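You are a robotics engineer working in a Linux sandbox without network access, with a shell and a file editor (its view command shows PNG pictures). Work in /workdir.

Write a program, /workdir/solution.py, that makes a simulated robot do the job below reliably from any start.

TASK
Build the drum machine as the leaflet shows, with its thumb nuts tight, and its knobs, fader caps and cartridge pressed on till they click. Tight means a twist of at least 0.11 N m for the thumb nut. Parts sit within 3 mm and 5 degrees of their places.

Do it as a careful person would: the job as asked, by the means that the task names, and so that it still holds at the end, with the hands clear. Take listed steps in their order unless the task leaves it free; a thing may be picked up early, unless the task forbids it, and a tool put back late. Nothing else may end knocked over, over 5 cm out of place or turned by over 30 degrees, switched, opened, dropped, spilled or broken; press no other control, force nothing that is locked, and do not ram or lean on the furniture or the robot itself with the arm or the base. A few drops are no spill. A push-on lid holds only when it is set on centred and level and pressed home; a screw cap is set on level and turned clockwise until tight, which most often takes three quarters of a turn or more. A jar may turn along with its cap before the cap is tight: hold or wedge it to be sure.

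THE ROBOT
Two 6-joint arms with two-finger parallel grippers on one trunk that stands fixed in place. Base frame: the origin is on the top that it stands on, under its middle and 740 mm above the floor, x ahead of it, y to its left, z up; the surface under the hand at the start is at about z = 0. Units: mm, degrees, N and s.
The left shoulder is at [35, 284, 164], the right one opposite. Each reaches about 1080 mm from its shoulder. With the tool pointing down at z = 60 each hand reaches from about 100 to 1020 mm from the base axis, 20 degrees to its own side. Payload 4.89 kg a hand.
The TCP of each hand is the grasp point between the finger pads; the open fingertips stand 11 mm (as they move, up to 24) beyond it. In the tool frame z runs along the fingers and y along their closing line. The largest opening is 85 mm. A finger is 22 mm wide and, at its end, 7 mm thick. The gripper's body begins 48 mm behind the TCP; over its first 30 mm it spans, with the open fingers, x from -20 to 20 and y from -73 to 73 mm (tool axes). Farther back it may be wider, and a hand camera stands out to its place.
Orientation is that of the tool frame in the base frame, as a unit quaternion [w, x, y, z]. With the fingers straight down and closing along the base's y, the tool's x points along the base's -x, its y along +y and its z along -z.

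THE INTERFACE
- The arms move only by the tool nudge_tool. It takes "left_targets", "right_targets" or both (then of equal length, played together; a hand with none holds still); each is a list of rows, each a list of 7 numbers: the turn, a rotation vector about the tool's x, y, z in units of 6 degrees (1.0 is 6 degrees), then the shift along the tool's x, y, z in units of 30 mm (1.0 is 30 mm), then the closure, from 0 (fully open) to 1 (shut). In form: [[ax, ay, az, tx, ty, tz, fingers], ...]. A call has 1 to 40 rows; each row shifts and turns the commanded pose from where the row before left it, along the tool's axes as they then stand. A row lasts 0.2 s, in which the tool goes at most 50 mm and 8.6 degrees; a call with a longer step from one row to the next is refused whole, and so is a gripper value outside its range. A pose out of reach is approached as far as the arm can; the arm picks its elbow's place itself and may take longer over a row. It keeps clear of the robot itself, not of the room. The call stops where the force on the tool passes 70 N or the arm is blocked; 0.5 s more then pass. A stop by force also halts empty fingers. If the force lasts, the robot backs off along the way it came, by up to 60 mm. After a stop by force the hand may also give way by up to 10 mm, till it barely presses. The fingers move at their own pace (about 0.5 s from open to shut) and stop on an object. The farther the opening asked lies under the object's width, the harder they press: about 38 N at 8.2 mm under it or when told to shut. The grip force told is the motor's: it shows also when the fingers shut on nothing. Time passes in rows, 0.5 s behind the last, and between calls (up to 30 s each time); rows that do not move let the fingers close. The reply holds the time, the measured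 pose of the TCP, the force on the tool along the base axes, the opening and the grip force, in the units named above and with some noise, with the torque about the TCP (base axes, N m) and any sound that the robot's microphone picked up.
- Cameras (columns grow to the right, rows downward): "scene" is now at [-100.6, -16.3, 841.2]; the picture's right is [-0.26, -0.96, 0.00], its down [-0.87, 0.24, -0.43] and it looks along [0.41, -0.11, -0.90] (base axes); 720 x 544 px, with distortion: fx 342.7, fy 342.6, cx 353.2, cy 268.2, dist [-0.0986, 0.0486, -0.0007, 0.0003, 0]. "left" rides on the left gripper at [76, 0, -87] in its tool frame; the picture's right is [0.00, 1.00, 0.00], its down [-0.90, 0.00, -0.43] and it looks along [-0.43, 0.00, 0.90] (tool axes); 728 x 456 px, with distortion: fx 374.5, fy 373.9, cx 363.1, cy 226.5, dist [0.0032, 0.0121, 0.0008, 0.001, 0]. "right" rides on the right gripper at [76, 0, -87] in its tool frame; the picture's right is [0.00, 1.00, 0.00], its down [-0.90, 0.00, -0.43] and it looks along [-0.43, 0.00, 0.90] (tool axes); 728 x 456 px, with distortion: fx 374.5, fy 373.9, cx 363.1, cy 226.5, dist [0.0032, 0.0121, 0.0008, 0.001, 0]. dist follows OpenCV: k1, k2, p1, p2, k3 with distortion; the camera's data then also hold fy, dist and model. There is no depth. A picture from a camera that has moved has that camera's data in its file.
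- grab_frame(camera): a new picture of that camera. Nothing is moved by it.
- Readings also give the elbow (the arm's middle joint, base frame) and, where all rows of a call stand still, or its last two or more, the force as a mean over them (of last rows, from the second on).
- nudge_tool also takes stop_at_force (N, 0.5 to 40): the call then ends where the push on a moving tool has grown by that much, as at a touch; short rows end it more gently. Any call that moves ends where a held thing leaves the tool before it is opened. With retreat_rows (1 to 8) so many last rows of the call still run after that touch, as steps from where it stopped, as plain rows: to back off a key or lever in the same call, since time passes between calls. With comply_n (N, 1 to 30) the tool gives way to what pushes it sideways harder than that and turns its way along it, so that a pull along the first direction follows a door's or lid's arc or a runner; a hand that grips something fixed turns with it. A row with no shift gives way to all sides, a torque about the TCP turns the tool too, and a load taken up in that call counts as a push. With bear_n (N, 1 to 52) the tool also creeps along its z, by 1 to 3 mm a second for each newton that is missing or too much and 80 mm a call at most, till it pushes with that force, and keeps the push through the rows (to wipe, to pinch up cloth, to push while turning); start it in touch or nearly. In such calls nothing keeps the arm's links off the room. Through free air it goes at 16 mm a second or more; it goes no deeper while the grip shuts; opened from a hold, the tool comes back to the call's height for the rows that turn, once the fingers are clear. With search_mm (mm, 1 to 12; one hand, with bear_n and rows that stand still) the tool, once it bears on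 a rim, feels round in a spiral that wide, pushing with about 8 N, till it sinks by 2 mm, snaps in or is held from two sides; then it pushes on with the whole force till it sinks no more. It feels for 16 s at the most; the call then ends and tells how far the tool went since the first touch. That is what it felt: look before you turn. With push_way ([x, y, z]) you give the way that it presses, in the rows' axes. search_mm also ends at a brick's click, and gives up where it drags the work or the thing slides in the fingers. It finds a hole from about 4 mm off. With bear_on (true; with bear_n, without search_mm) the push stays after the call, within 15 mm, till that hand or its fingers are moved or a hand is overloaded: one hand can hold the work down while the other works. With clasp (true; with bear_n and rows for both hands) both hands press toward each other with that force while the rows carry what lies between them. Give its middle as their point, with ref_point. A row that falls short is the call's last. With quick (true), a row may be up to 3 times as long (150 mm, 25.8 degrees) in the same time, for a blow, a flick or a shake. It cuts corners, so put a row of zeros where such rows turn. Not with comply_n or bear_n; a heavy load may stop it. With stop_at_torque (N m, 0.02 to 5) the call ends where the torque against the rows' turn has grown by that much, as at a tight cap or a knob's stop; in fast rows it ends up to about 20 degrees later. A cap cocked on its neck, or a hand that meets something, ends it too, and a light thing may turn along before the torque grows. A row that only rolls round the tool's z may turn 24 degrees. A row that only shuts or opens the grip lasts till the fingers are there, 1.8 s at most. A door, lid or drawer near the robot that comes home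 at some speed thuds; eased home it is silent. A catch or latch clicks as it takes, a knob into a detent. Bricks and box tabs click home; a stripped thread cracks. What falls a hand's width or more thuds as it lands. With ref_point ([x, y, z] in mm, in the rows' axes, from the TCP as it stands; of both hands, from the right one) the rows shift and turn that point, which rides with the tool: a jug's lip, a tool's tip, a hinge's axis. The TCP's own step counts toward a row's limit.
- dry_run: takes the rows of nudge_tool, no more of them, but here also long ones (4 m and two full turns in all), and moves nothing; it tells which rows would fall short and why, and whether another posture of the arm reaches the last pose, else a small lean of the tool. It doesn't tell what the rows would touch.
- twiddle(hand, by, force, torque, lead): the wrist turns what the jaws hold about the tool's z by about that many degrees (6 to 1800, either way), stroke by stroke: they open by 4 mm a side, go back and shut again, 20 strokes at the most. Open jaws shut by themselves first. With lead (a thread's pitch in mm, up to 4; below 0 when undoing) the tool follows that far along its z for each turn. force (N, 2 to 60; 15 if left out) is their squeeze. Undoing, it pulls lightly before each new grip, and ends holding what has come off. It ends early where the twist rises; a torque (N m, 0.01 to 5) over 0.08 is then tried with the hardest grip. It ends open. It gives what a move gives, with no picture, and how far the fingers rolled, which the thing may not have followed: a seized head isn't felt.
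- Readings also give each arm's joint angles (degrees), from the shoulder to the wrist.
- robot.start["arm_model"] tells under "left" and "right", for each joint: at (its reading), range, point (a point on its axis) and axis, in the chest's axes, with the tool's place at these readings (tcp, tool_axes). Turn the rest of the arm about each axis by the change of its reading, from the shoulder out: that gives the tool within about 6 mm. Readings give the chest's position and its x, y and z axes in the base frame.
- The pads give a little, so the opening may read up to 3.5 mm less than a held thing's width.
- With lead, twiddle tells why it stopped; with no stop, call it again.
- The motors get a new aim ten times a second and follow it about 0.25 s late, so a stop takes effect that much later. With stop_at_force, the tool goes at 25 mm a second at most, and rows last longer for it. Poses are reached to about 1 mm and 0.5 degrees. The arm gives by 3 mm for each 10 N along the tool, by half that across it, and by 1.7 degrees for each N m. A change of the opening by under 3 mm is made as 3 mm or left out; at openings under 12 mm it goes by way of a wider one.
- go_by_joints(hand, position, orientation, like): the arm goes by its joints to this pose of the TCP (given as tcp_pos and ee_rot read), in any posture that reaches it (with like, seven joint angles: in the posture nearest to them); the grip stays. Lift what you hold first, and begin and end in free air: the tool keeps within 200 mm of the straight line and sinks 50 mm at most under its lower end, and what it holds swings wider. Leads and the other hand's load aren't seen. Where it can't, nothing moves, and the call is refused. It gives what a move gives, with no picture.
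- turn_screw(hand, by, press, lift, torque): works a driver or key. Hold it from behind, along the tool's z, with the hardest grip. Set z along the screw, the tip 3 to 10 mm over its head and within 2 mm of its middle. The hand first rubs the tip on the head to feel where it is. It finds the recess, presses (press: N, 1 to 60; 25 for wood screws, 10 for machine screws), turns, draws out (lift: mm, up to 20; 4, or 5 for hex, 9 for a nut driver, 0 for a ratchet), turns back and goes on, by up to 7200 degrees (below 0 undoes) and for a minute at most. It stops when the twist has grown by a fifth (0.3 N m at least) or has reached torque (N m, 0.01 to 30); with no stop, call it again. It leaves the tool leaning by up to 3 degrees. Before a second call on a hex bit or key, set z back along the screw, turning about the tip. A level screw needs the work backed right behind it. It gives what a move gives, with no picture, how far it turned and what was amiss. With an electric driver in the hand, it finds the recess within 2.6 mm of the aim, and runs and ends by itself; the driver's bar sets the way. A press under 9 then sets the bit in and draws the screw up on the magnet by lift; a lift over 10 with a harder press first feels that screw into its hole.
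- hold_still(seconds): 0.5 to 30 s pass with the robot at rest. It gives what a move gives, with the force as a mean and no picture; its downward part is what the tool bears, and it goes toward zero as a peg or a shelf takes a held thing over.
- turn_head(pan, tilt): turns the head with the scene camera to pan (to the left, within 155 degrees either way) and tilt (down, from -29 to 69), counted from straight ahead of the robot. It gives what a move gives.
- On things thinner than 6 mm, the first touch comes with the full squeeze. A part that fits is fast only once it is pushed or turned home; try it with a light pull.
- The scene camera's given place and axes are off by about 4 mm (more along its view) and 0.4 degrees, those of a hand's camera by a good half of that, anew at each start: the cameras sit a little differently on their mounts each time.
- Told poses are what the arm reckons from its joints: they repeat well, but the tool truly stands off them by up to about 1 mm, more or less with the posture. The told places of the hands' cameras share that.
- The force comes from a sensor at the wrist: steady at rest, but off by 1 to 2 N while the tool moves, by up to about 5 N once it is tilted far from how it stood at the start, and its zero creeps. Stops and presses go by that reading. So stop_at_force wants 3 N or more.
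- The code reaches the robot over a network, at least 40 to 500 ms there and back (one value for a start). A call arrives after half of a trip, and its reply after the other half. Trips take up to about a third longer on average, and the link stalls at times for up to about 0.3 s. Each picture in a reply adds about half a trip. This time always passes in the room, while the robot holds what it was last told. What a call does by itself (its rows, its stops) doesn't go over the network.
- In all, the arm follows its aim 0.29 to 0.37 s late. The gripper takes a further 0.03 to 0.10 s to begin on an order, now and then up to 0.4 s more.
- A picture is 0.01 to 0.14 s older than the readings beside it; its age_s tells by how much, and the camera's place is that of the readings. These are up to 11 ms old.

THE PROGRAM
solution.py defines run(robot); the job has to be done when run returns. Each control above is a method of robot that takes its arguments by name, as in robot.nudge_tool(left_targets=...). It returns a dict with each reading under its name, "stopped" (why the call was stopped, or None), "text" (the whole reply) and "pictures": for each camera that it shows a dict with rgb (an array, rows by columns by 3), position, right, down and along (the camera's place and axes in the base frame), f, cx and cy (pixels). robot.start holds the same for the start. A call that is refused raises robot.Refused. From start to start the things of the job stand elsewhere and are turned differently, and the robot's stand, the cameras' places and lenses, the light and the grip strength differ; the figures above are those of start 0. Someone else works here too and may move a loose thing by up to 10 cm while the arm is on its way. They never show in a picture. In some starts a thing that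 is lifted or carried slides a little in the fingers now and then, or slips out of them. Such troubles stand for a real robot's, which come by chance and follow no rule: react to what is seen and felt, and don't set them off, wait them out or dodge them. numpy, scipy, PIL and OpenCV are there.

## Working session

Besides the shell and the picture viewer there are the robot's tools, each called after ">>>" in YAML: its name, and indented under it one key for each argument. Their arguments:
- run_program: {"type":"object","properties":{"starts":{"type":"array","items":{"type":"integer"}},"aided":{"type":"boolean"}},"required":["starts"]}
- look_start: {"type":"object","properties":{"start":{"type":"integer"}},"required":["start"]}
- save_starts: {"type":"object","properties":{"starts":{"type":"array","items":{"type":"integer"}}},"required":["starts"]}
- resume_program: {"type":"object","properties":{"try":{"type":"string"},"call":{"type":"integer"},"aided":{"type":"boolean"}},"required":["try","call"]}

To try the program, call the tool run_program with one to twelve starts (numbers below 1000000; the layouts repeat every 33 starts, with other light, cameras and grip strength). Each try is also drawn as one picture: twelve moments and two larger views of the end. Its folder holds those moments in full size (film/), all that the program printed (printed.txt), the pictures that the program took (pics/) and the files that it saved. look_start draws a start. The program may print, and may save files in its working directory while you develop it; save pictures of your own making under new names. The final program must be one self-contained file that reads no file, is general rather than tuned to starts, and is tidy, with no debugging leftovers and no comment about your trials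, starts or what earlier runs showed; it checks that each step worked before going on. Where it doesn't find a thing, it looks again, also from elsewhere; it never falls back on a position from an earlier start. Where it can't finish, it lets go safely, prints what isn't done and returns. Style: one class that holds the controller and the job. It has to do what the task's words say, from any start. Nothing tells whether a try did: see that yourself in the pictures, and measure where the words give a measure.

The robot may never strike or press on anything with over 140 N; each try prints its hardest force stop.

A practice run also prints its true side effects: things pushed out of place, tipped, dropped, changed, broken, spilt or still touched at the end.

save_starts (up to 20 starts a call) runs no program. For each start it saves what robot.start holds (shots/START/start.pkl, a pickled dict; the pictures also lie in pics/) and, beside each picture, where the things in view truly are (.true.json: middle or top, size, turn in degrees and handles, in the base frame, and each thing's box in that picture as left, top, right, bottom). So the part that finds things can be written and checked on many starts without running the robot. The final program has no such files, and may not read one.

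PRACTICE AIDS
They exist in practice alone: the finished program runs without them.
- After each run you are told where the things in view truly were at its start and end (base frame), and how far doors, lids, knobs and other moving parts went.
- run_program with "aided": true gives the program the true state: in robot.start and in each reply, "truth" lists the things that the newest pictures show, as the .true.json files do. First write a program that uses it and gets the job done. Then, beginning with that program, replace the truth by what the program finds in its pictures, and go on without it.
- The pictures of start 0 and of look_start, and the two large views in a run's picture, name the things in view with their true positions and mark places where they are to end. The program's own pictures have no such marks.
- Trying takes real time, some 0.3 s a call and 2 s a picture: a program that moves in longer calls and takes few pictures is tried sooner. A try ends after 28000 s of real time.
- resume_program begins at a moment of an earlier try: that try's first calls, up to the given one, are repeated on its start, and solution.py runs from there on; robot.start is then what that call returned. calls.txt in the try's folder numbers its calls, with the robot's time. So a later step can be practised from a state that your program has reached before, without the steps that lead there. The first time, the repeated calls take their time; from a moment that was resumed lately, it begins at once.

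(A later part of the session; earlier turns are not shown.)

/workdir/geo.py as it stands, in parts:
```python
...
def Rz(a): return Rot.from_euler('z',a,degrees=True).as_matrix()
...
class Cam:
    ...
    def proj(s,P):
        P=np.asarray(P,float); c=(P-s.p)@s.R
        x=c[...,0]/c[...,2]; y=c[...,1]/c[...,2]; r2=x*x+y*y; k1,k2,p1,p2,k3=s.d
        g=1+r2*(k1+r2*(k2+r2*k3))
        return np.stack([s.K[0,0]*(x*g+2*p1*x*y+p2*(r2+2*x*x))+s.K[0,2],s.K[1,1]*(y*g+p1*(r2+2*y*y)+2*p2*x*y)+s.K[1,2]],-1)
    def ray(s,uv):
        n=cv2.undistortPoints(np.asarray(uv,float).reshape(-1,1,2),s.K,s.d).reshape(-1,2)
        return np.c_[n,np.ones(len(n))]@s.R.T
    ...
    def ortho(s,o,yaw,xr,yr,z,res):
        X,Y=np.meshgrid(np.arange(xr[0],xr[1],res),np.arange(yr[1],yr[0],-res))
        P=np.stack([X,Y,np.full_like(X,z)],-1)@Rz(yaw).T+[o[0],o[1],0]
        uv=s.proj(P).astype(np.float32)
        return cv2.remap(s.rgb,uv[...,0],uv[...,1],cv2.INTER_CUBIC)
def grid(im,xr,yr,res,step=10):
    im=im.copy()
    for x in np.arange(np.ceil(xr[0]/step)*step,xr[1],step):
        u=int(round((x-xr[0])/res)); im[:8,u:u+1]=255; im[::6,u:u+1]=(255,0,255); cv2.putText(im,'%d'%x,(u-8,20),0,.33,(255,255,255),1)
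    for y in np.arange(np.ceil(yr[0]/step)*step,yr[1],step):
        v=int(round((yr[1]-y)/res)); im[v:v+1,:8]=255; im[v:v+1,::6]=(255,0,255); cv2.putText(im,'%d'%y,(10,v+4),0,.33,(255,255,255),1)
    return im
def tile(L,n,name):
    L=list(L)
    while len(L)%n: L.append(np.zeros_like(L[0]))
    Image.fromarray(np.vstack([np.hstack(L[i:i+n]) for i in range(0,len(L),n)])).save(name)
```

```bash
cd /workdir; head -75 runs/005_start3/printed.txt | cut -c1-900
```

```text
go right [ 400 -100  200] -> [399.6, -99.6, 200.4] [0.0, 0.0, 1.0, 0.0] [-0.1, 0.0, 0.0] None [] 1.9 [26.6, -2.2, 0.0, 114.1, 111.9, 90.0, 26.6]
[0, 0, 0, 0, 0, 0, 0] 1 [399.8, -99.8, 200.1] [0.11 0.   0.  ] [0.1, 0.2, 0.0] 85.1 2.9
[0, 0, 0, 0, 0, 0, 0] 1 [399.8, -99.8, 200.1] [0.11 0.   0.  ] [0.2, 0.6, -0.1] 85.1 3.8
[0, 0, 0, 0, 0, 0, 0] 1 [399.8, -99.8, 200.1] [0.11 0.   0.  ] [0.2, -0.1, 0.0] 85.1 4.8
[0, 0, 0, 0, 0.01, 0, 0] 1 [399.8, -99.8, 200.1] [0.11 0.   0.  ] [0.2, -0.1, -0.2] 85.1 5.7
[0, 0, 0, 0, 0.01, 0, 0] 1 [400.2, -98.7, 200.2] [0.11 0.11 0.  ] [-0.1, 0.2, 0.5] 85.1 6.7
[0, 0, 0, 0, 0.01, 0, 0] 1 [400.2, -98.8, 200.2] [0.11 0.   0.  ] [0.4, -0.1, 0.3] 85.1 7.7
[0, 0, 0, 0, -0.01, 0, 0] 1 [400.2, -98.8, 200.2] [0.11 0.   0.  ] [0.0, 0.1, 0.2] 85.1 8.6
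[0, 0, 0, 0, -0.01, 0, 0] 1 [400.2, -98.8, 200.2] [0.11 0.   0.  ] [0.0, 0.1, 0.3] 85.1 9.6
[0, 0, 0, 0, -0.01, 0, 0] 1 [399.8, -99.9, 200.2] [0.11 0.   0.  ] [0.0, -0.2, 0.2] 85.1 10.5
[0, 0, 0, 0, 0.03333333333333333, 0, 0] 1 [400.1, -99.2, 200.4] [0.11 0.11 0.  ] [0.2, 0.1, 0.2] 85.1 11.5
[0, 0, 0, 0, 0.03333333333333333, 0, 0] 1 [400.4, -98.0, 200.0] [0.11 0.   0.  ] [-0.1, -0.1, -0.2] 85.1 12.4
[0, 0, 0, 0, -0.03333333333333333, 0, 0] 1 [400.3, -98.9, 200.2] [0.11 0.   0.  ] [0.1, 0.2, 0.1] 85.1 13.4
[0, 0, 0, 0, -0.03333333333333333, 0, 0] 1 [399.8, -100.0, 200.0] [0.11 0.   0.  ] [0.0, -0.1, 0.2] 85.1 14.3
[0, 0, 0, 0, 0.3333333333333333, 0, 0] 1 [400.1, -90.0, 199.9] [0.   0.11 0.  ] [0.1, 0.1, 0.3] 85.1 15.2
[0, 0, 0, 0, -0.3333333333333333, 0, 0] 1 [399.9, -99.7, 200.2] [0.23 0.   0.  ] [-0.2, 0.7, 0.3] 85.1 16.2
[0, 0, 0, 0, 0.3333333333333333, 0, 0] 1 [399.8, -90.0, 199.8] [0.   0.11 0.  ] [0.3, 0.0, 0.3] 85.1 17.1
[0, 0, 0, 0, -0.3333333333333333, 0, 0] 1 [399.7, -99.7, 199.8] [0.23 0.   0.  ] [-0.1, 0.3, 0.2] 85.1 18.1
[0, 0, 0, 0, 0, 0.01, 0] 1 [399.7, -99.5, 199.8] [0.11 0.   0.  ] [-0.3, 0.2, 0.0] 85.1 19.0
[0, 0, 0, 0, 0, 0.01, 0] 1 [399.7, -99.5, 199.8] [0.11 0.   0.  ] [-0.2, 0.0, 0.0] 85.1 20.0
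[0, 0, 0, 0, 0, -0.01, 0] 1 [399.7, -99.5, 199.8] [0.11 0.   0.  ] [-0.1, 0.0, -0.1] 85.1 21.0
[0, 0, 0, 0, 0, -0.01, 0] 1 [399.7, -99.5, 199.8] [0.11 0.   0.  ] [-0.2, 0.0, 0.2] 85.1 21.9
[0, 0, 0, 0, 0, 0.3333333333333333, 0] 1 [399.8, -99.5, 190.6] [0.11 0.11 0.  ] [-0.2, 0.0, 0.6] 85.1 22.9
[0, 0, 0, 0, 0, -0.3333333333333333, 0] 1 [399.6, -99.7, 200.2] [0.11 0.   0.  ] [-0.1, 0.1, 0.0] 85.1 23.8
[0, 0, 0, 1.3333333333333333, 0, 0, 0] 2 [319.9, -99.8, 200.1] [ 0.11 -0.11  0.  ] [-0.4, 0.0, 0.0] 85.1 25.0
[0, 0, 0, -1.3333333333333333, 0, 0, 0] 2 [400.0, -99.6, 200.4] [0.11 0.23 0.  ] [-0.4, 0.2, -0.1] 85.1 26.1
[0, 0, 0, 1.3333333333333333, 0, 0, 0] 2 [319.8, -99.8, 200.0] [ 0.11 -0.23  0.  ] [0.2, 0.3, 0.5] 85.1 27.3
[0, 0, 0, -1.3333333333333333, 0, 0, 0] 2 [400.4, -99.6, 200.2] [0.11 0.11 0.11] [-0.5, 0.0, -0.2] 85.1 28.6
[0, 0, 0, 1.3333333333333333, 0, 0, 0] 4 [320.1, -99.7, 200.0] [0.11 0.   0.  ] [0.0, 0.1, 0.5] 85.1 30.1
[0, 0, 0, -1.3333333333333333, 0, 0, 0] 4 [400.3, -99.7, 200.2] [0.11 0.11 0.  ] [-0.1, 0.3, 0.3] 85.1 31.7
[0, 0, 0, 1.3333333333333333, 0, 0, 0] 4 [319.6, -99.7, 200.0] [0.11 0.   0.  ] [0.0, 0.1, 0.4] 85.1 33.2
[0, 0, 0, -1.3333333333333333, 0, 0, 0] 4 [399.9, -99.5, 200.0] [0.11 0.11 0.11] [-0.1, -0.1, 0.1] 85.1 34.8
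[0, 0, 4, 0, 0, 0, 0] 3 [399.9, -99.5, 199.9] [ -0.12  -0.12 -72.34] [-0.4, -0.1, -0.1] 85.1 36.1
[0, 0, -4, 0, 0, 0, 0] 3 [400.0, -99.4, 200.2] [0.11 0.   0.11] [-0.1, 0.1, 0.1] 85.1 37.5
[0, 0, 4, 0, 0, 0, 0] 3 [400.0, -99.5, 199.7] [  0.25   0.   -72.34] [0.2, 0.3, 0.1] 85.1 38.8
[0, 0, -4, 0, 0, 0, 0] 3 [400.2, -99.8, 199.8] [0.11 0.   0.  ] [0.0, 0.1, 0.1] 85.1 40.4
[400.2, -99.8, 199.8] [0.0, 0.0, 1.0, 0.001]
[0, 0, 0, 0, 0, 0, 0.2] 1 [400.1, -99.7, 199.8] [0.11 0.   0.  ] [-0.1, 0.3, 0.1] 67.8 44.1
[0, 0, 0, 0, 0, 0, 0.4] 1 [400.2, -99.7, 199.8] [0.11 0.   0.  ] [-0.3, 0.1, 0.2] 51.2 45.5
[0, 0, 0, 0, 0, 0, 0.6] 1 [400.1, -99.7, 199.8] [0.11 0.   0.  ] [-0.2, 0.1, 0.2] 33.9 46.8
[0, 0, 0, 0, 0, 0, 0.7] 1 [400.2, -99.7, 199.8] [0.11 0.   0.  ] [-0.4, 0.1, 0.4] 25.3 48.1
[0, 0, 0, 0, 0, 0, 0.8] 1 [400.1, -99.7, 199.7] [0.11 0.   0.  ] [-0.3, 0.2, 0.1] 17.3 49.5
[0, 0, 0, 0, 0, 0, 0.9] 1 [400.1, -99.7, 199.8] [0.11 0.   0.  ] [0.0, 0.0, 0.2] 8.3 50.8
[0, 0, 0, 0, 0, 0, 1] 1 [400.1, -99.8, 199.7] [0.11 0.   0.  ] [-0.2, 0.3, 0.3] 0.0 52.1
[0, 0, 0, 0, 0, 0, 0] 1 [400.1, -99.8, 199.7] [0.11 0.   0.  ] [-0.1, 0.2, 0.2] 85.1 53.8
{'stopped': None, 'text': "right hand would fall short: row 1 (row 1: the arm would meet the robot's body; short by 124.0 mm and 0.0 degrees; no clear posture reaches the last pose from here)", 'right hand would fall short': "row 1 (row 1: the arm would meet the robot's body; short by 124.0 mm and 0.0 degrees; no clear posture reaches the last pose from here)", 'pictures': {}}
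go right [ 313 -100  150] -> [312.7, -100.0, 149.7] [0.001, 0.0, 1.0, 0.001] [0.2, 0.0, 0.0] None [] 55.4 [32.5, -7.6, 0.0, 127.2, 119.7, 90.0, 32.6]
go right [ 313 -100  150] -> [313.0, -100.0, 150.2] [-0.002, -0.707, 0.708, -0.001] [-0.1, 0.0, 0.3] None [] 58.8 [32.6, -7.4, 0.0, 126.9, 119.2, 90.1, -57.3]
go right [ 313 -100  150] -> [312.8, -100.0, 151.0] [-0.001, 0.996, -0.085, -0.002] [0.1, -0.1, 0.1] None [] 61.9 [32.4, -7.6, 0.0, 126.9, 119.3, 89.8, -137.8]
go right [ 313 -100  150] -> [312.3, -98.6, 150.0] [0.001, 0.97, 0.244, 0.001] [0.3, 0.1, 0.1] None [] 64.0 [32.8, -7.5, 0.0, 127.0, 119.7, 90.1, -175.4]
go right [360 -20  75] -> [312.6, -97.7, 150.0] [0.001, 0.97, 0.243, 0.001] [0.2, -0.1, 0.5] None [] 65.2 [32.9, -7.3, 0.0, 126.9, 119.7, 90.1, -175.3]
go right [ 360 -180   75] -> [311.6, -97.4, 149.9] [0.006, 0.969, 0.247, 0.003] [-0.5, -0.3, 0.1] None [] 66.3 [33.4, -7.2, 0.0, 126.8, 119.7, 90.8, -175.2]
go right [ 290 -180   75] -> [310.8, -96.4, 149.1] [0.006, 0.969, 0.247, 0.003] [0.0, -0.2, 0.2] None [] 67.4 [33.6, -7.0, 0.0, 126.9, 119.9, 90.8, -175.0]
go right [290 -20  75] -> [310.1, -95.1, 149.1] [0.006, 0.968, 0.252, 0.002] [0.0, 0.0, 0.2] None [] 68.5 [33.8, -7.0, 0.0, 126.8, 119.9, 90.8, -175.3]
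go right [ 290 -230   75] -> [309.8, -95.4, 148.8] [0.006, 0.968, 0.251, 0.002] [-0.1, -0.2, 0.2] None [] 69.7 [33.8, -7.0, 0.0, 126.9, 119.9, 90.8, -175.3]
go right [ 290 -170   75] -> [290.5, -170.0, 74.7] [0.002, 0.708, -0.706, 0.002] [0.0, 0.2, 0.4] None [] 73.6 [24.3, -10.2, 0.0, 142.8, 132.5, 90.3, -65.8]
go right [ 370 -200   75] -> [369.8, -200.5, 75.2] [0.004, -0.706, 0.708, 0.0] [-0.4, 0.2, 0.6] None [] 75.2 [14.5, -4.0, 0.0, 137.7, 134.1, 89.8, -75.3]
go right [370  20  75] -> [368.8, 19.7, 74.5] [0.001, 0.709, -0.705, 0.001] [0.2, -0.2, 0.4] None [] 77.3 [40.5, 16.8, 0.0, 113.7, 130.3, 90.1, -49.8]
go right [260  20  75] -> [260.4, 19.9, 75.2] [0.001, -0.706, 0.708, -0.001] [0.5, 0.1, 0.4] None [] 78.8 [49.5, 10.2, 0.0, 122.4, 132.8, 90.1, -40.2]
go right [ 290 -190   70] -> [289.6, -185.6, 69.6] [0.251, -0.015, 0.968, 0.0] [-1.1, 0.0, 0.5] None [] 82.3 [33.1, -6.9, 0.0, 159.3, 177.6, 105.1, 28.0]
go right [375 -20  70] -> [373.6, -19.7, 69.8] [0.261, -0.004, 0.965, -0.005] [-1.0, -0.3, 0.6] None [] 84.2 [47.0, 16.3, 0.0, 130.9, 168.6, 111.8, 42.3]
go right [ 375 -190   70] -> [375.9, -189.9, 69.1] [0.257, 0.001, 0.966, 0.005] [-1.3, 0.3, 0.4] None [] 86.1 [22.9, 2.3, 0.0, 153.1, 183.4, 100.6, 20.3]
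go right [ 440 -250  120] -> [438.7, -250.8, 120.9] [0.002, 0.0, 1.0, 0.003] [0.2, 0.0, -0.4] None [] 87.9 [5.1, -4.0, 0.0, 129.1, 125.4, 89.7, 5.1]
go right [ 455 -260   60] -> [455.4, -260.1, 59.4] [-0.001, 0.0, 1.0, -0.005] [-0.6, 0.0, 0.7] None [] 89.1 [4.0, 5.1, 0.0, 131.7, 136.7, 90.5, 4.0]
go right [ 455 -260   60] -> [455.6, -260.0, 59.9] [0.002, -0.706, 0.708, 0.0] [0.0, 0.0, 0.2] None [] 92.4 [3.6, 4.8, 0.0, 132.0, 137.0, 89.8, -86.2]
go right [ 455 -260   50] -> [455.4, -259.7, 50.6] [0.301, 0.0, 0.954, 0.001] [-1.0, -0.1, 0.8] None [] 95.8 [5.7, 14.6, 0.0, 153.3, 202.9, 93.2, 4.7]
go right [ 400 -400  200] -> [399.0, -399.8, 200.3] [0.0, 0.0, 1.0, 0.001] [-0.3, 0.2, 0.4] None [] 98.1 [-19.9, -22.6, 0.0, 129.5, 106.9, 89.9, -19.9]
go right [ 270 -470  230] -> [298.9, -455.0, 223.5] [0.002, 0.92, -0.392, -0.001] [0.5, 0.2, -0.1] None [] 102.6 [-41.8, -43.1, 0.0, 134.4, 91.3, 90.2, -175.6]
go right [ 290 -470  230] -> [299.1, -453.8, 223.6] [0.002, 0.921, -0.389, -0.001] [0.4, -0.1, 0.1] None [] 103.9 [-41.5, -43.1, 0.0, 134.4, 91.3, 90.2, -175.7]
go right [ 320 -420  200] -> [319.8, -420.3, 199.7] [-0.002, -0.706, 0.708, 0.001] [-0.3, -0.1, 0.0] None [] 106.0 [-30.9, -38.5, 0.0, 136.5, 97.9, 90.2, -120.8]
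go right [ 330 -340   70] -> [324.8, -384.1, 141.8] [0.068, 0.982, -0.154, -0.083] [0.4, 0.3, -0.3] None [] 109.0 [-13.8, -23.8, 0.0, 137.7, 105.1, 98.5, -175.3]
go right [ 330 -340   70] -> [330.1, -340.4, 70.3] [0.002, 0.131, 0.991, -0.001] [0.2, 0.2, 0.5] None [] 114.5 [-11.9, -21.8, 0.0, 150.8, 129.3, 90.1, 3.2]
go right [ 330 -340   70] -> [330.4, -339.9, 70.6] [0.138, -0.601, 0.78, 0.108] [-0.4, 0.2, 1.0] None [] 117.8 [-32.6, -29.6, 0.0, 154.5, 118.3, 70.9, -109.0]
go right [ 330 -340   90] -> [330.2, -338.9, 89.4] [0.002, 0.99, -0.14, -0.001] [-0.6, 0.3, 0.2] None [] 121.1 [-11.5, -24.4, 0.0, 148.5, 123.9, 90.2, -175.4]
go left [450 200 263] -> [449.4, 200.1, 263.0] [0.003, 0.0, 1.0, 0.001] [0.0, -1.0, -0.5] None [] 123.3 [12.1, -7.8, 0.0, 109.6, 102.1, 90.2, 12.1]
```

```bash
cd /workdir
python3 -c "
from geo import *
P=pickle.load(open('runs/005_start3/pics.pkl','rb'))
print([(i,t[0]) for i,(t,c,r) in enumerate(P)])
C=[Cam(list(r['pictures'].values())[0]) for t,c,r in P]
tile([cv2.resize(C[i].rgb[::-1,::-1],None,fx=.75,fy=.75,interpolation=cv2.INTER_AREA) for i in (3,6,7,17,21,23,26,32,33)],3,'view/a.png')
"
```

```text
[(0, 'grip'), (1, 'grip'), (2, 'grip'), (3, 'grip'), (4, 'grip'), (5, 'grip'), (6, 'grip'), (7, 'grip'), (8, 'cal'), (9, 'cal'), (10, 'cal'), (11, 'cal'), (12, 'case'), (13, 'case'), (14, 'case'), (15, 'case'), (16, 'case'), (17, 'case'), (18, 'case'), (19, 'case'), (20, 'case'), (21, 'case'), (22, 'case'), (23, 'case'), (24, 'cart'), (25, 'cart'), (26, 'cart'), (27, 'panel'), (28, 'panel'), (29, 'panel'), (30, 'panel'), (31, 'panel'), (32, 'panel'), (33, 'panel'), (34, 'panel'), (35, 'part'), (36, 'part'), (37, 'part'), (38, 'part'), (39, 'part'), (40, 'part'), (41, 'part'), (42, 'part'), (43, 'part'), (44, 'part'), (45, 'part'), (46, 'part')]
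```

View /workdir/view/a.png

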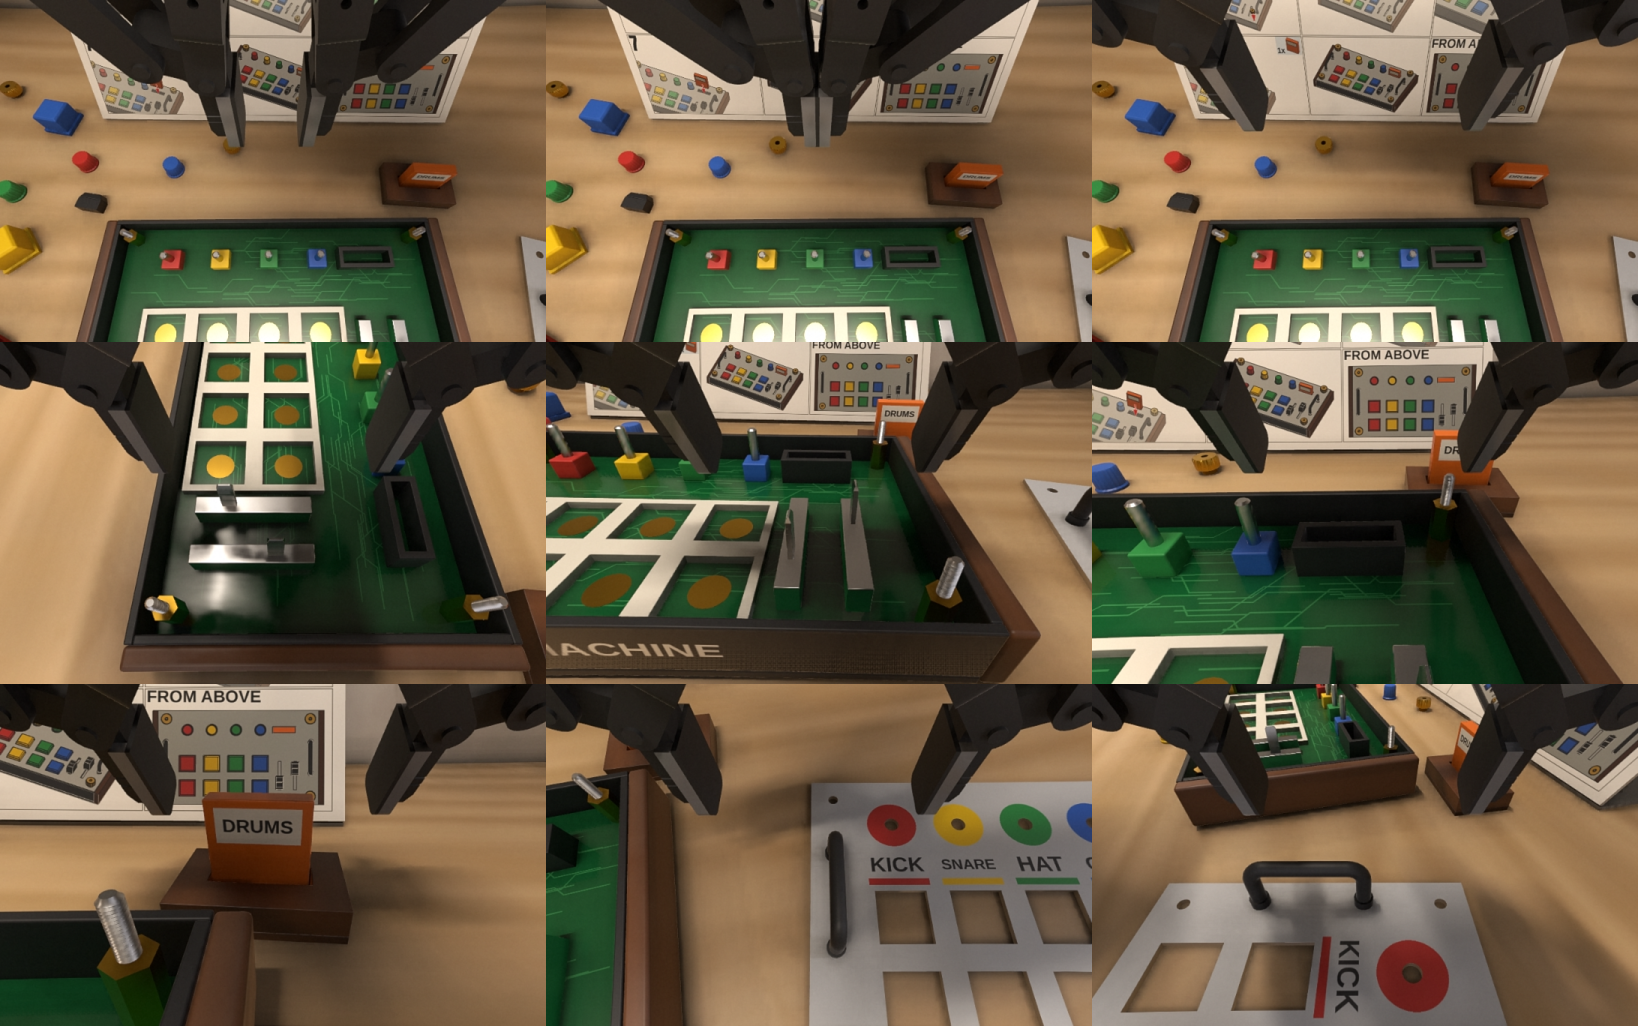

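```bash
cd /workdir; cat > m1.py <<'EOF'
from geo import *
P=pickle.load(open('runs/004_start3/pics.pkl','rb'))+pickle.load(open('runs/005_start3/pics.pkl','rb'))
C=[Cam(list(r['pictures'].values())[0]) for t,c,r in P]
o=(313,-100);yaw=-90
def tri(obs):
    A=np.zeros((3,3));b=np.zeros(3)
    for i,uv in obs:
        d=C[i].ray([[727-uv[0],455-uv[1]]])[0];d/=np.linalg.norm(d);M=np.eye(3)-np.outer(d,d);A+=M;b+=M@C[i].p
    p=np.linalg.solve(A,b); return np.round(Rz(yaw).T@(p-[*o,0]),1)
if __name__=='__main__':
    print('disc3back',tri([(13,(504,187)),(15,(206,190)),(14,(528,342)),(12,(358,200))]))
    print('disc4back',tri([(13,(586,187)),(15,(288,190)),(16,(276,340)),(12,(417,200))]))
    print('disc1back',tri([(13,(339,188)),(14,(337,343)),(12,(241,201))]))
    print('disc1front',tri([(13,(339,270)),(12,(241,259))]))
    print('grid back right',tri([(13,(632,147)),(15,(327,149)),(16,(322,291)),(12,(446,171))]))
    print('grid back left',tri([(13,(298,148)),(14,(293,297)),(12,(210,172))]))
    print('grid front right',tri([(13,(633,310)),(15,(328,312))]))
    print('yellow shaft',tri([(13,(433,41)),(14,(432,190)),(16,(72,187)),(12,(292,104))]))
    print('blue shaft',tri([(15,(271,42)),(14,(629,187)),(16,(272,185))]))
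    print('red shaft',tri([(13,(333,42)),(14,(334,191)),(22,(582,328))]))
    print('stud BL',tri([(14,(257,157)),(22,(430,257))]))
    print('stud FR',tri([(15,(478,314)),(12,(560,287))]))
    print('lever1',tri([(15,(353,256)),(16,(349,424)),(13,(714,255))]))
    print('lever2',tri([(15,(416,201)),(16,(425,348)),(12,(519,210))]))
    L=[]
    for i,z in ((12,14),):
        xr=(-165,165);yr=(-95,95)
        L.append(grid(C[i].ortho(o,yaw,xr,yr,z,.25),xr,yr,.25))
    o=(267,-469);yaw=-105
    L.append(grid(C[24+30].ortho(o,yaw,xr,yr,2,.25),xr,yr,.25))
    tile(L,1,'view/a.png')
EOF
python3 m1.py
```

```text
disc3back [ -5.6 -12.2  11.6]
disc4back [ 38.5 -12.4  10.4]
disc1back [-92.7 -12.9  15.9]
disc1front [-93.5 -56.6  11.6]
grid back right [59.4  8.7 15.2]
grid back left [-112.8    6.8   22.5]
grid front right [ 60.  -77.1  15.1]
yellow shaft [-49.6  48.9  45.3]
blue shaft [38.1 49.8 45.4]
red shaft [-93.4  48.   48. ]
stud BL [-130.5   69.5   44.5]
stud FR [131.1 -73.4  39.2]
lever1 [ 74.1 -45.6  44.2]
lever2 [101.9 -21.1  43.8]
```

View /workdir/view/a.png

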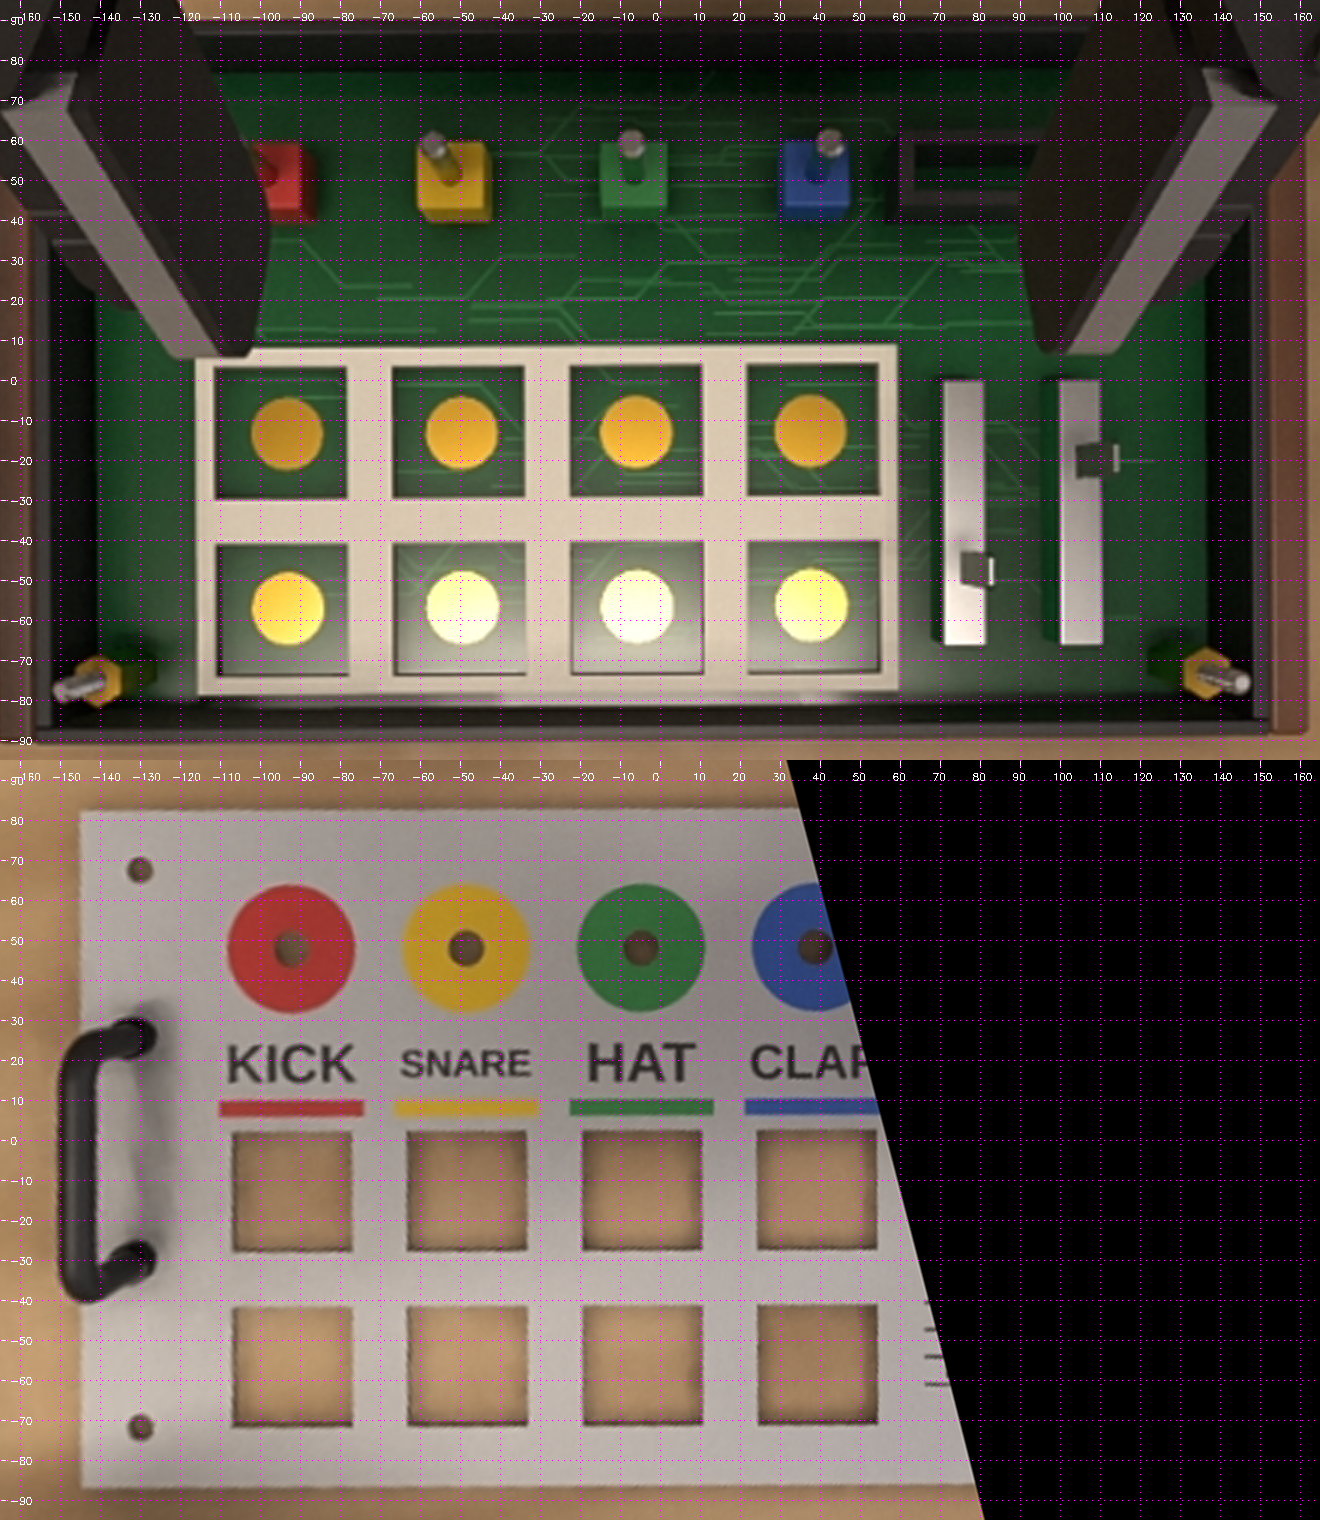

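```bash
cd /workdir; cat > fitlib.py <<'EOF'
from geo import *
from scipy.optimize import least_squares
from scipy.ndimage import gaussian_filter1d
def seg(a,b,step=3,trim=.12):
    a=np.array(a,float);b=np.array(b,float);L=np.linalg.norm(b-a)
    n=step if isinstance(step,int) else 4
    t=np.linspace(trim,1-trim,n)[:,None]
    return np.c_[a+(b-a)*t,np.tile((b-a)/L,(n,1))]
def rect(x,y,z,hx,hy,n=4):
    c=[(x-hx,y-hy,z),(x+hx,y-hy,z),(x+hx,y+hy,z),(x-hx,y+hy,z)]
    return np.vstack([seg(c[i],c[(i+1)%4],n) for i in range(4)])
def circ(x,y,z,r,n=12):
    a=np.arange(n)*2*np.pi/n
    return np.c_[x+r*np.cos(a),y+r*np.sin(a),np.full(n,z),-np.sin(a),np.cos(a),np.zeros(n)]
def search(c,W,T,reach):
    uv=c.proj(W);t=c.proj(W+.1*T)-uv;t/=np.linalg.norm(t,axis=1)[:,None]+1e-12;n=np.c_[t[:,1],-t[:,0]]
    s=np.arange(-reach-2,reach+2.01,.5)
    img=c.rgb.astype(np.float32)
    pr=0
    for k in (-1,0,1):
        q=(uv[:,None]+n[:,None]*s[None,:,None]+k*t[:,None]).astype(np.float32)
        pr=pr+cv2.remap(img,q[...,0],q[...,1],cv2.INTER_LINEAR,borderMode=cv2.BORDER_REPLICATE)/3
    g=np.linalg.norm(gaussian_filter1d(pr,1.,axis=1,order=1),axis=2)*2
    i=np.argmax(g[:,4:-4],1)+4;r=np.arange(len(i));a,b,d=g[r,i-1],g[r,i],g[r,i+1]
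    off=s[i]+.25*(a-d)/np.minimum(a-2*b+d,-1e-6)
    h,w=img.shape[:2]
    ok=(b>=a)&(b>=d)&(b>6)&(uv[:,0]>5)&(uv[:,0]<w-5)&(uv[:,1]>5)&(uv[:,1]<h-5)&(((W-c.p)@c.R[:,2])>20)
    return uv+n*off[:,None],n,ok
def fingers(uv):
    u=np.abs(uv[:,0]-364);v=uv[:,1]
    return (v>272)&(u>115)&(u<175+(v-272)*1.6)
def load(*names):
    P=[]
    for n in names: P+=pickle.load(open(n,'rb'))
    return [list(r['pictures'].values())[0] for t,c,r in P]
def bundle(pics,model,d0,pose0,fix0=None,free_fix=True,reaches=(8,5,3,2,2),pv=.3,show=None,zoom=1):
    keys=list(d0);nk=len(keys);nv=len(pics)
    x=np.r_[list(d0.values()),pose0,np.zeros(6) if fix0 is None else fix0,np.zeros(3*nv)]; x0=x.copy()
    def parts(x):
        d=dict(zip(keys,x[:nk]));po=x[nk:nk+3];fx=x[nk+3:nk+9]
        cams=[Cam(p,fx) for p in pics]
        for i,c in enumerate(cams): c.p=c.p+x[nk+9+3*i:nk+12+3*i]
        R=Rz(po[2]);o=np.r_[po[:2],0]
        return d,R,o,cams
    def W(d,R,o,c,eye):
        M=model(d,eye); return M[:,:3]@R.T+o,M[:,3:]@R.T
    for it,reach in enumerate(reaches):
        d,R,o,cams=parts(x);obs=[]
        for c in cams:
            eye=R.T@(c.p-o);w,t=W(d,R,o,c,eye);q,n,ok=search(c,w,t,reach);ok&=~fingers(q);obs.append((eye,q,n,ok))
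        def f(x):
            d,R,o,cams=parts(x);r=[]
            for c,(eye,q,n,ok) in zip(cams,obs): r.append(((c.proj(W(d,R,o,c,eye)[0])-q)*n).sum(1)[ok])
            return np.concatenate(r+[(x[:nk]-x0[:nk])*.03,x[nk+9:]*.3/pv,(x-x0)[nk+3:nk+9]*(np.array([.15]*3+[1]*3) if free_fix else 100)])
        for k in range(4):
            r=f(x);J=np.stack([(f(x+1e-4*e)-r)/1e-4 for e in np.eye(len(x))],1) if k==0 else J
            w=1/(1+(r/(reach*.2))**2);w[-(nk+3*nv+6):]=1
            x=x-np.linalg.solve(J.T@(J*w[:,None])+1e-6*np.eye(len(x)),J.T@(w*r))
    r=f(x);print('median res',np.median(abs(r)),len(r))
    d,R,o,cams=parts(x)
    print({k:round(float(v),2) for k,v in d.items()});print('pose',x[nk:nk+3].round(2),'fix',x[nk+3:nk+9].round(2),'perview',x[nk+9:].reshape(-1,3).std(0).round(2))
    ims=[]
    for c in cams:
        im=cv2.resize((255*(c.rgb/255.)**.75).astype(np.uint8),None,fx=zoom,fy=zoom,interpolation=cv2.INTER_CUBIC);uv=(c.proj(W(d,R,o,c,R.T@(c.p-o))[0])+.5)*zoom-.5
        for u,v in uv:
            if abs(u)<1e4 and abs(v)<1e4: cv2.circle(im,(int(u*16),int(v*16)),12,(255,0,255),-1,cv2.LINE_AA,4)
        ims.append(im)
    return d,x[nk:nk+3],x[nk+3:nk+9],ims
def cyl_sides(x,y,z0,z1,r,eye,n=4,r1=None):
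    v=np.array([eye[0]-x,eye[1]-y]);v/=np.linalg.norm(v);s=np.array([-v[1],v[0]]);r1=r if r1 is None else r1
    return np.vstack([seg((x+k*r*s[0],y+k*r*s[1],z0),(x+k*r1*s[0],y+k*r1*s[1],z1),n) for k in (1,-1)])
EOF
cat > m2.py <<'EOF'
from fitlib import *
A=load('runs/004_start3/pics.pkl','runs/005_start3/pics.pkl')
pics=[A[i] for i in (10,11,12,13,14,15,16,17,32,33,34,35,41,42,43,44,45,46,47)]
def m(d,eye):
    L=[]
    for i in range(4):
        x=-92+44*i
        for y in (-10,-54): L+=[circ(x,y,d['zp'],d['rd']),rect(x,y,d['zg'],d['hw'],d['hw'])]
    L+=[rect(-26,-32,d['zg'],d['gx'],d['gy'],8)]
    return np.vstack(L)
d,po,fx,ims=bundle(pics,m,dict(zp=10,rd=9,zg=14,hw=16.6,gx=87.5,gy=43.5),[311,-99,-90])
def m2(e,eye):
    L=[m(d,eye)]
    for i in range(4):
        x=-92+44*i
        L+=[rect(x,e['yp'],e['zpot'],e['hp'],e['hp'],3),circ(x,e['yp'],e['zs'],e['rs'],8),cyl_sides(x,e['yp'],28,42,e['rs2'],eye)]
    for a in (-1,1):
        for b in (-1,1): L+=[cyl_sides(e['x0']+a*e['sx'],e['y0']+b*e['sy'],34,44,e['rst'],eye)]
    L+=[rect(e['f1'],e['fy'],e['fz'],e['fhx'],e['fhy']),rect(e['f2'],e['fy'],e['fz'],e['fhx'],e['fhy'])]
    L+=[rect(e['f1'],e['l1'],e['lz'],e['lhx'],e['lhy'],2),rect(e['f2'],e['l2'],e['lz'],e['lhx'],e['lhy'],2)]
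    L+=[rect(e['cx'],e['cy'],e['cz'],e['chx'],e['chy']),rect(e['cx'],e['cy'],e['cz'],e['cHx'],e['cHy'])]
    return np.vstack(L)
e,po,fx,ims=bundle(pics,m2,dict(yp=51,zpot=21,hp=8,zs=45,rs=3,rs2=3,x0=0,y0=0,sx=130,sy=70,rst=2.5,f1=75,f2=103,fy=-32,fz=20,fhx=5,fhy=32,l1=-44,l2=-20,lz=44,lhx=1,lhy=4,cx=84,cy=51,cz=23,chx=21,chy=5,cHx=24,cHy=8),po,fx,reaches=(4,3,2,2),zoom=2)
tile([ims[9][::-1,::-1][:,:],ims[12][::-1,::-1]],1,'view/a.png')
EOF
time python3 m2.py
```

```text
median res 0.08444478850279319 3078
{'zp': 12.61, 'rd': 9.01, 'zg': 17.32, 'hw': 16.52, 'gx': 86.94, 'gy': 42.97}
pose [311.24 -99.46 -90.  ] fix [-0.09  0.24 -1.63 -0.02 -0.27  0.31] perview [0.59 0.18 0.18]
median res 0.11963356114276368 5255
{'yp': 51.02, 'zpot': 25.92, 'hp': 7.95, 'zs': 47.29, 'rs': 2.98, 'rs2': 2.92, 'x0': 0.01, 'y0': 1.06, 'sx': 129.97, 'sy': 69.99, 'rst': 2.56, 'f1': 75.01, 'f2': 103.03, 'fy': -30.97, 'fz': 26.28, 'fhx': 4.89, 'fhy': 31.79, 'l1': -43.85, 'l2': -18.99, 'lz': 45.58, 'lhx': 1.21, 'lhy': 4.03, 'cx': 83.97, 'cy': 50.43, 'cz': 24.84, 'chx': 21.88, 'chy': 5.71, 'cHx': 23.73, 'cHy': 9.06}
pose [311.58 -99.49 -90.  ] fix [-0.24  0.39 -1.88 -0.   -0.28  0.31] perview [0.48 0.37 0.63]
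real	0m23.673s
user	0m25.089s
sys	0m0.360s
```

```bash
cd /workdir
cat > m3.py <<'EOF'
from fitlib import *
A=load('runs/004_start3/pics.pkl','runs/005_start3/pics.pkl')
fx=np.array([-0.09,0.24,-1.63,-0.02,-0.27,0.31])
pics=[A[i] for i in (17,18,19,51,52,53,54,56,57,58)]
def m(d,eye):
    L=[];z=d['z']
    for i in range(4):
        x=-92+44*i
        for y in (-11,-55): L+=[rect(x,y,z,d['h'],d['h'])]
        L+=[circ(x,50,z,d['rd']),circ(x,50,z,d['rh'],8),rect(x,d['by'],z,d['bx'],d['bh'],3)]
    for a in (-1,1):
        for b in (-1,1): L+=[circ(a*130,b*70,z,d['rs'],8)]
    L+=[rect(0,0,z,d['px'],d['py'],10),rect(84,50,z,d['cx'],d['cy']),rect(75,d['fy'],z,d['fx'],d['fh']),rect(103,d['fy'],z,d['fx'],d['fh'])]
    for a in (-1,1):
        x=a*d['hx'];v=np.array([eye[0]-x,eye[2]-d['hz']]);v/=np.linalg.norm(v)
        for k in (-1,1): L+=[seg((x-k*v[1]*d['hr'],-20,d['hz']+k*v[0]*d['hr']),(x-k*v[1]*d['hr'],20,d['hz']+k*v[0]*d['hr']),6)]
        for b in (-1,1): L+=[cyl_sides(x,b*d['hy'],9,22,d['hr'],eye)]
    return np.vstack(L)
d,po,fx,ims=bundle(pics,m,dict(z=2,h=15,rd=16,rh=4.5,by=10,bx=18,bh=2,rs=3.2,px=145,py=85,cx=21,cy=6,fy=-32,fx=2.5,fh=25,hx=130,hz=31,hr=4,hy=28),[266,-469,-105],fx,False)
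tile([ims[i][::-1,::-1] for i in (2,4,7,8)],2,'view/a.png')
def crop(p,P,r=60,g=.7):
    c=Cam(p);u,v=c.proj(P).astype(int);im=np.pad(c.rgb,((r,r),(r,r),(0,0)))[v:v+2*r,u:u+2*r][::-1,::-1]
    return cv2.resize((255*(im/255.)**g).astype(np.uint8),(360,360),interpolation=cv2.INTER_CUBIC)
tile([crop(A[59],[377,152,15],80),crop(A[61],[377,152,15],80),crop(A[63],[219,174,8],45),crop(A[64],[219,174,8],45),crop(A[66],[438,180,8],45),crop(A[67],[438,180,8],45),crop(A[69],[420,95,8],45),crop(A[70],[420,95,8],45)],4,'view/b.png')
EOF
python3 m3.py
```

```text
median res 0.06259185395247208 2346
{'z': 1.7, 'h': 15.18, 'rd': 16.08, 'rh': 4.45, 'by': 9.94, 'bx': 18.09, 'bh': 2.05, 'rs': 3.22, 'px': 145.0, 'py': 84.99, 'cx': 22.18, 'cy': 6.17, 'fy': -32.32, 'fx': 2.7, 'fh': 25.66, 'hx': 131.03, 'hz': 28.55, 'hr': 3.88, 'hy': 27.98}
pose [ 266.39 -467.93 -105.16] fix [-0.09  0.24 -1.63 -0.02 -0.27  0.31] perview [0.2  0.33 0.16]
```

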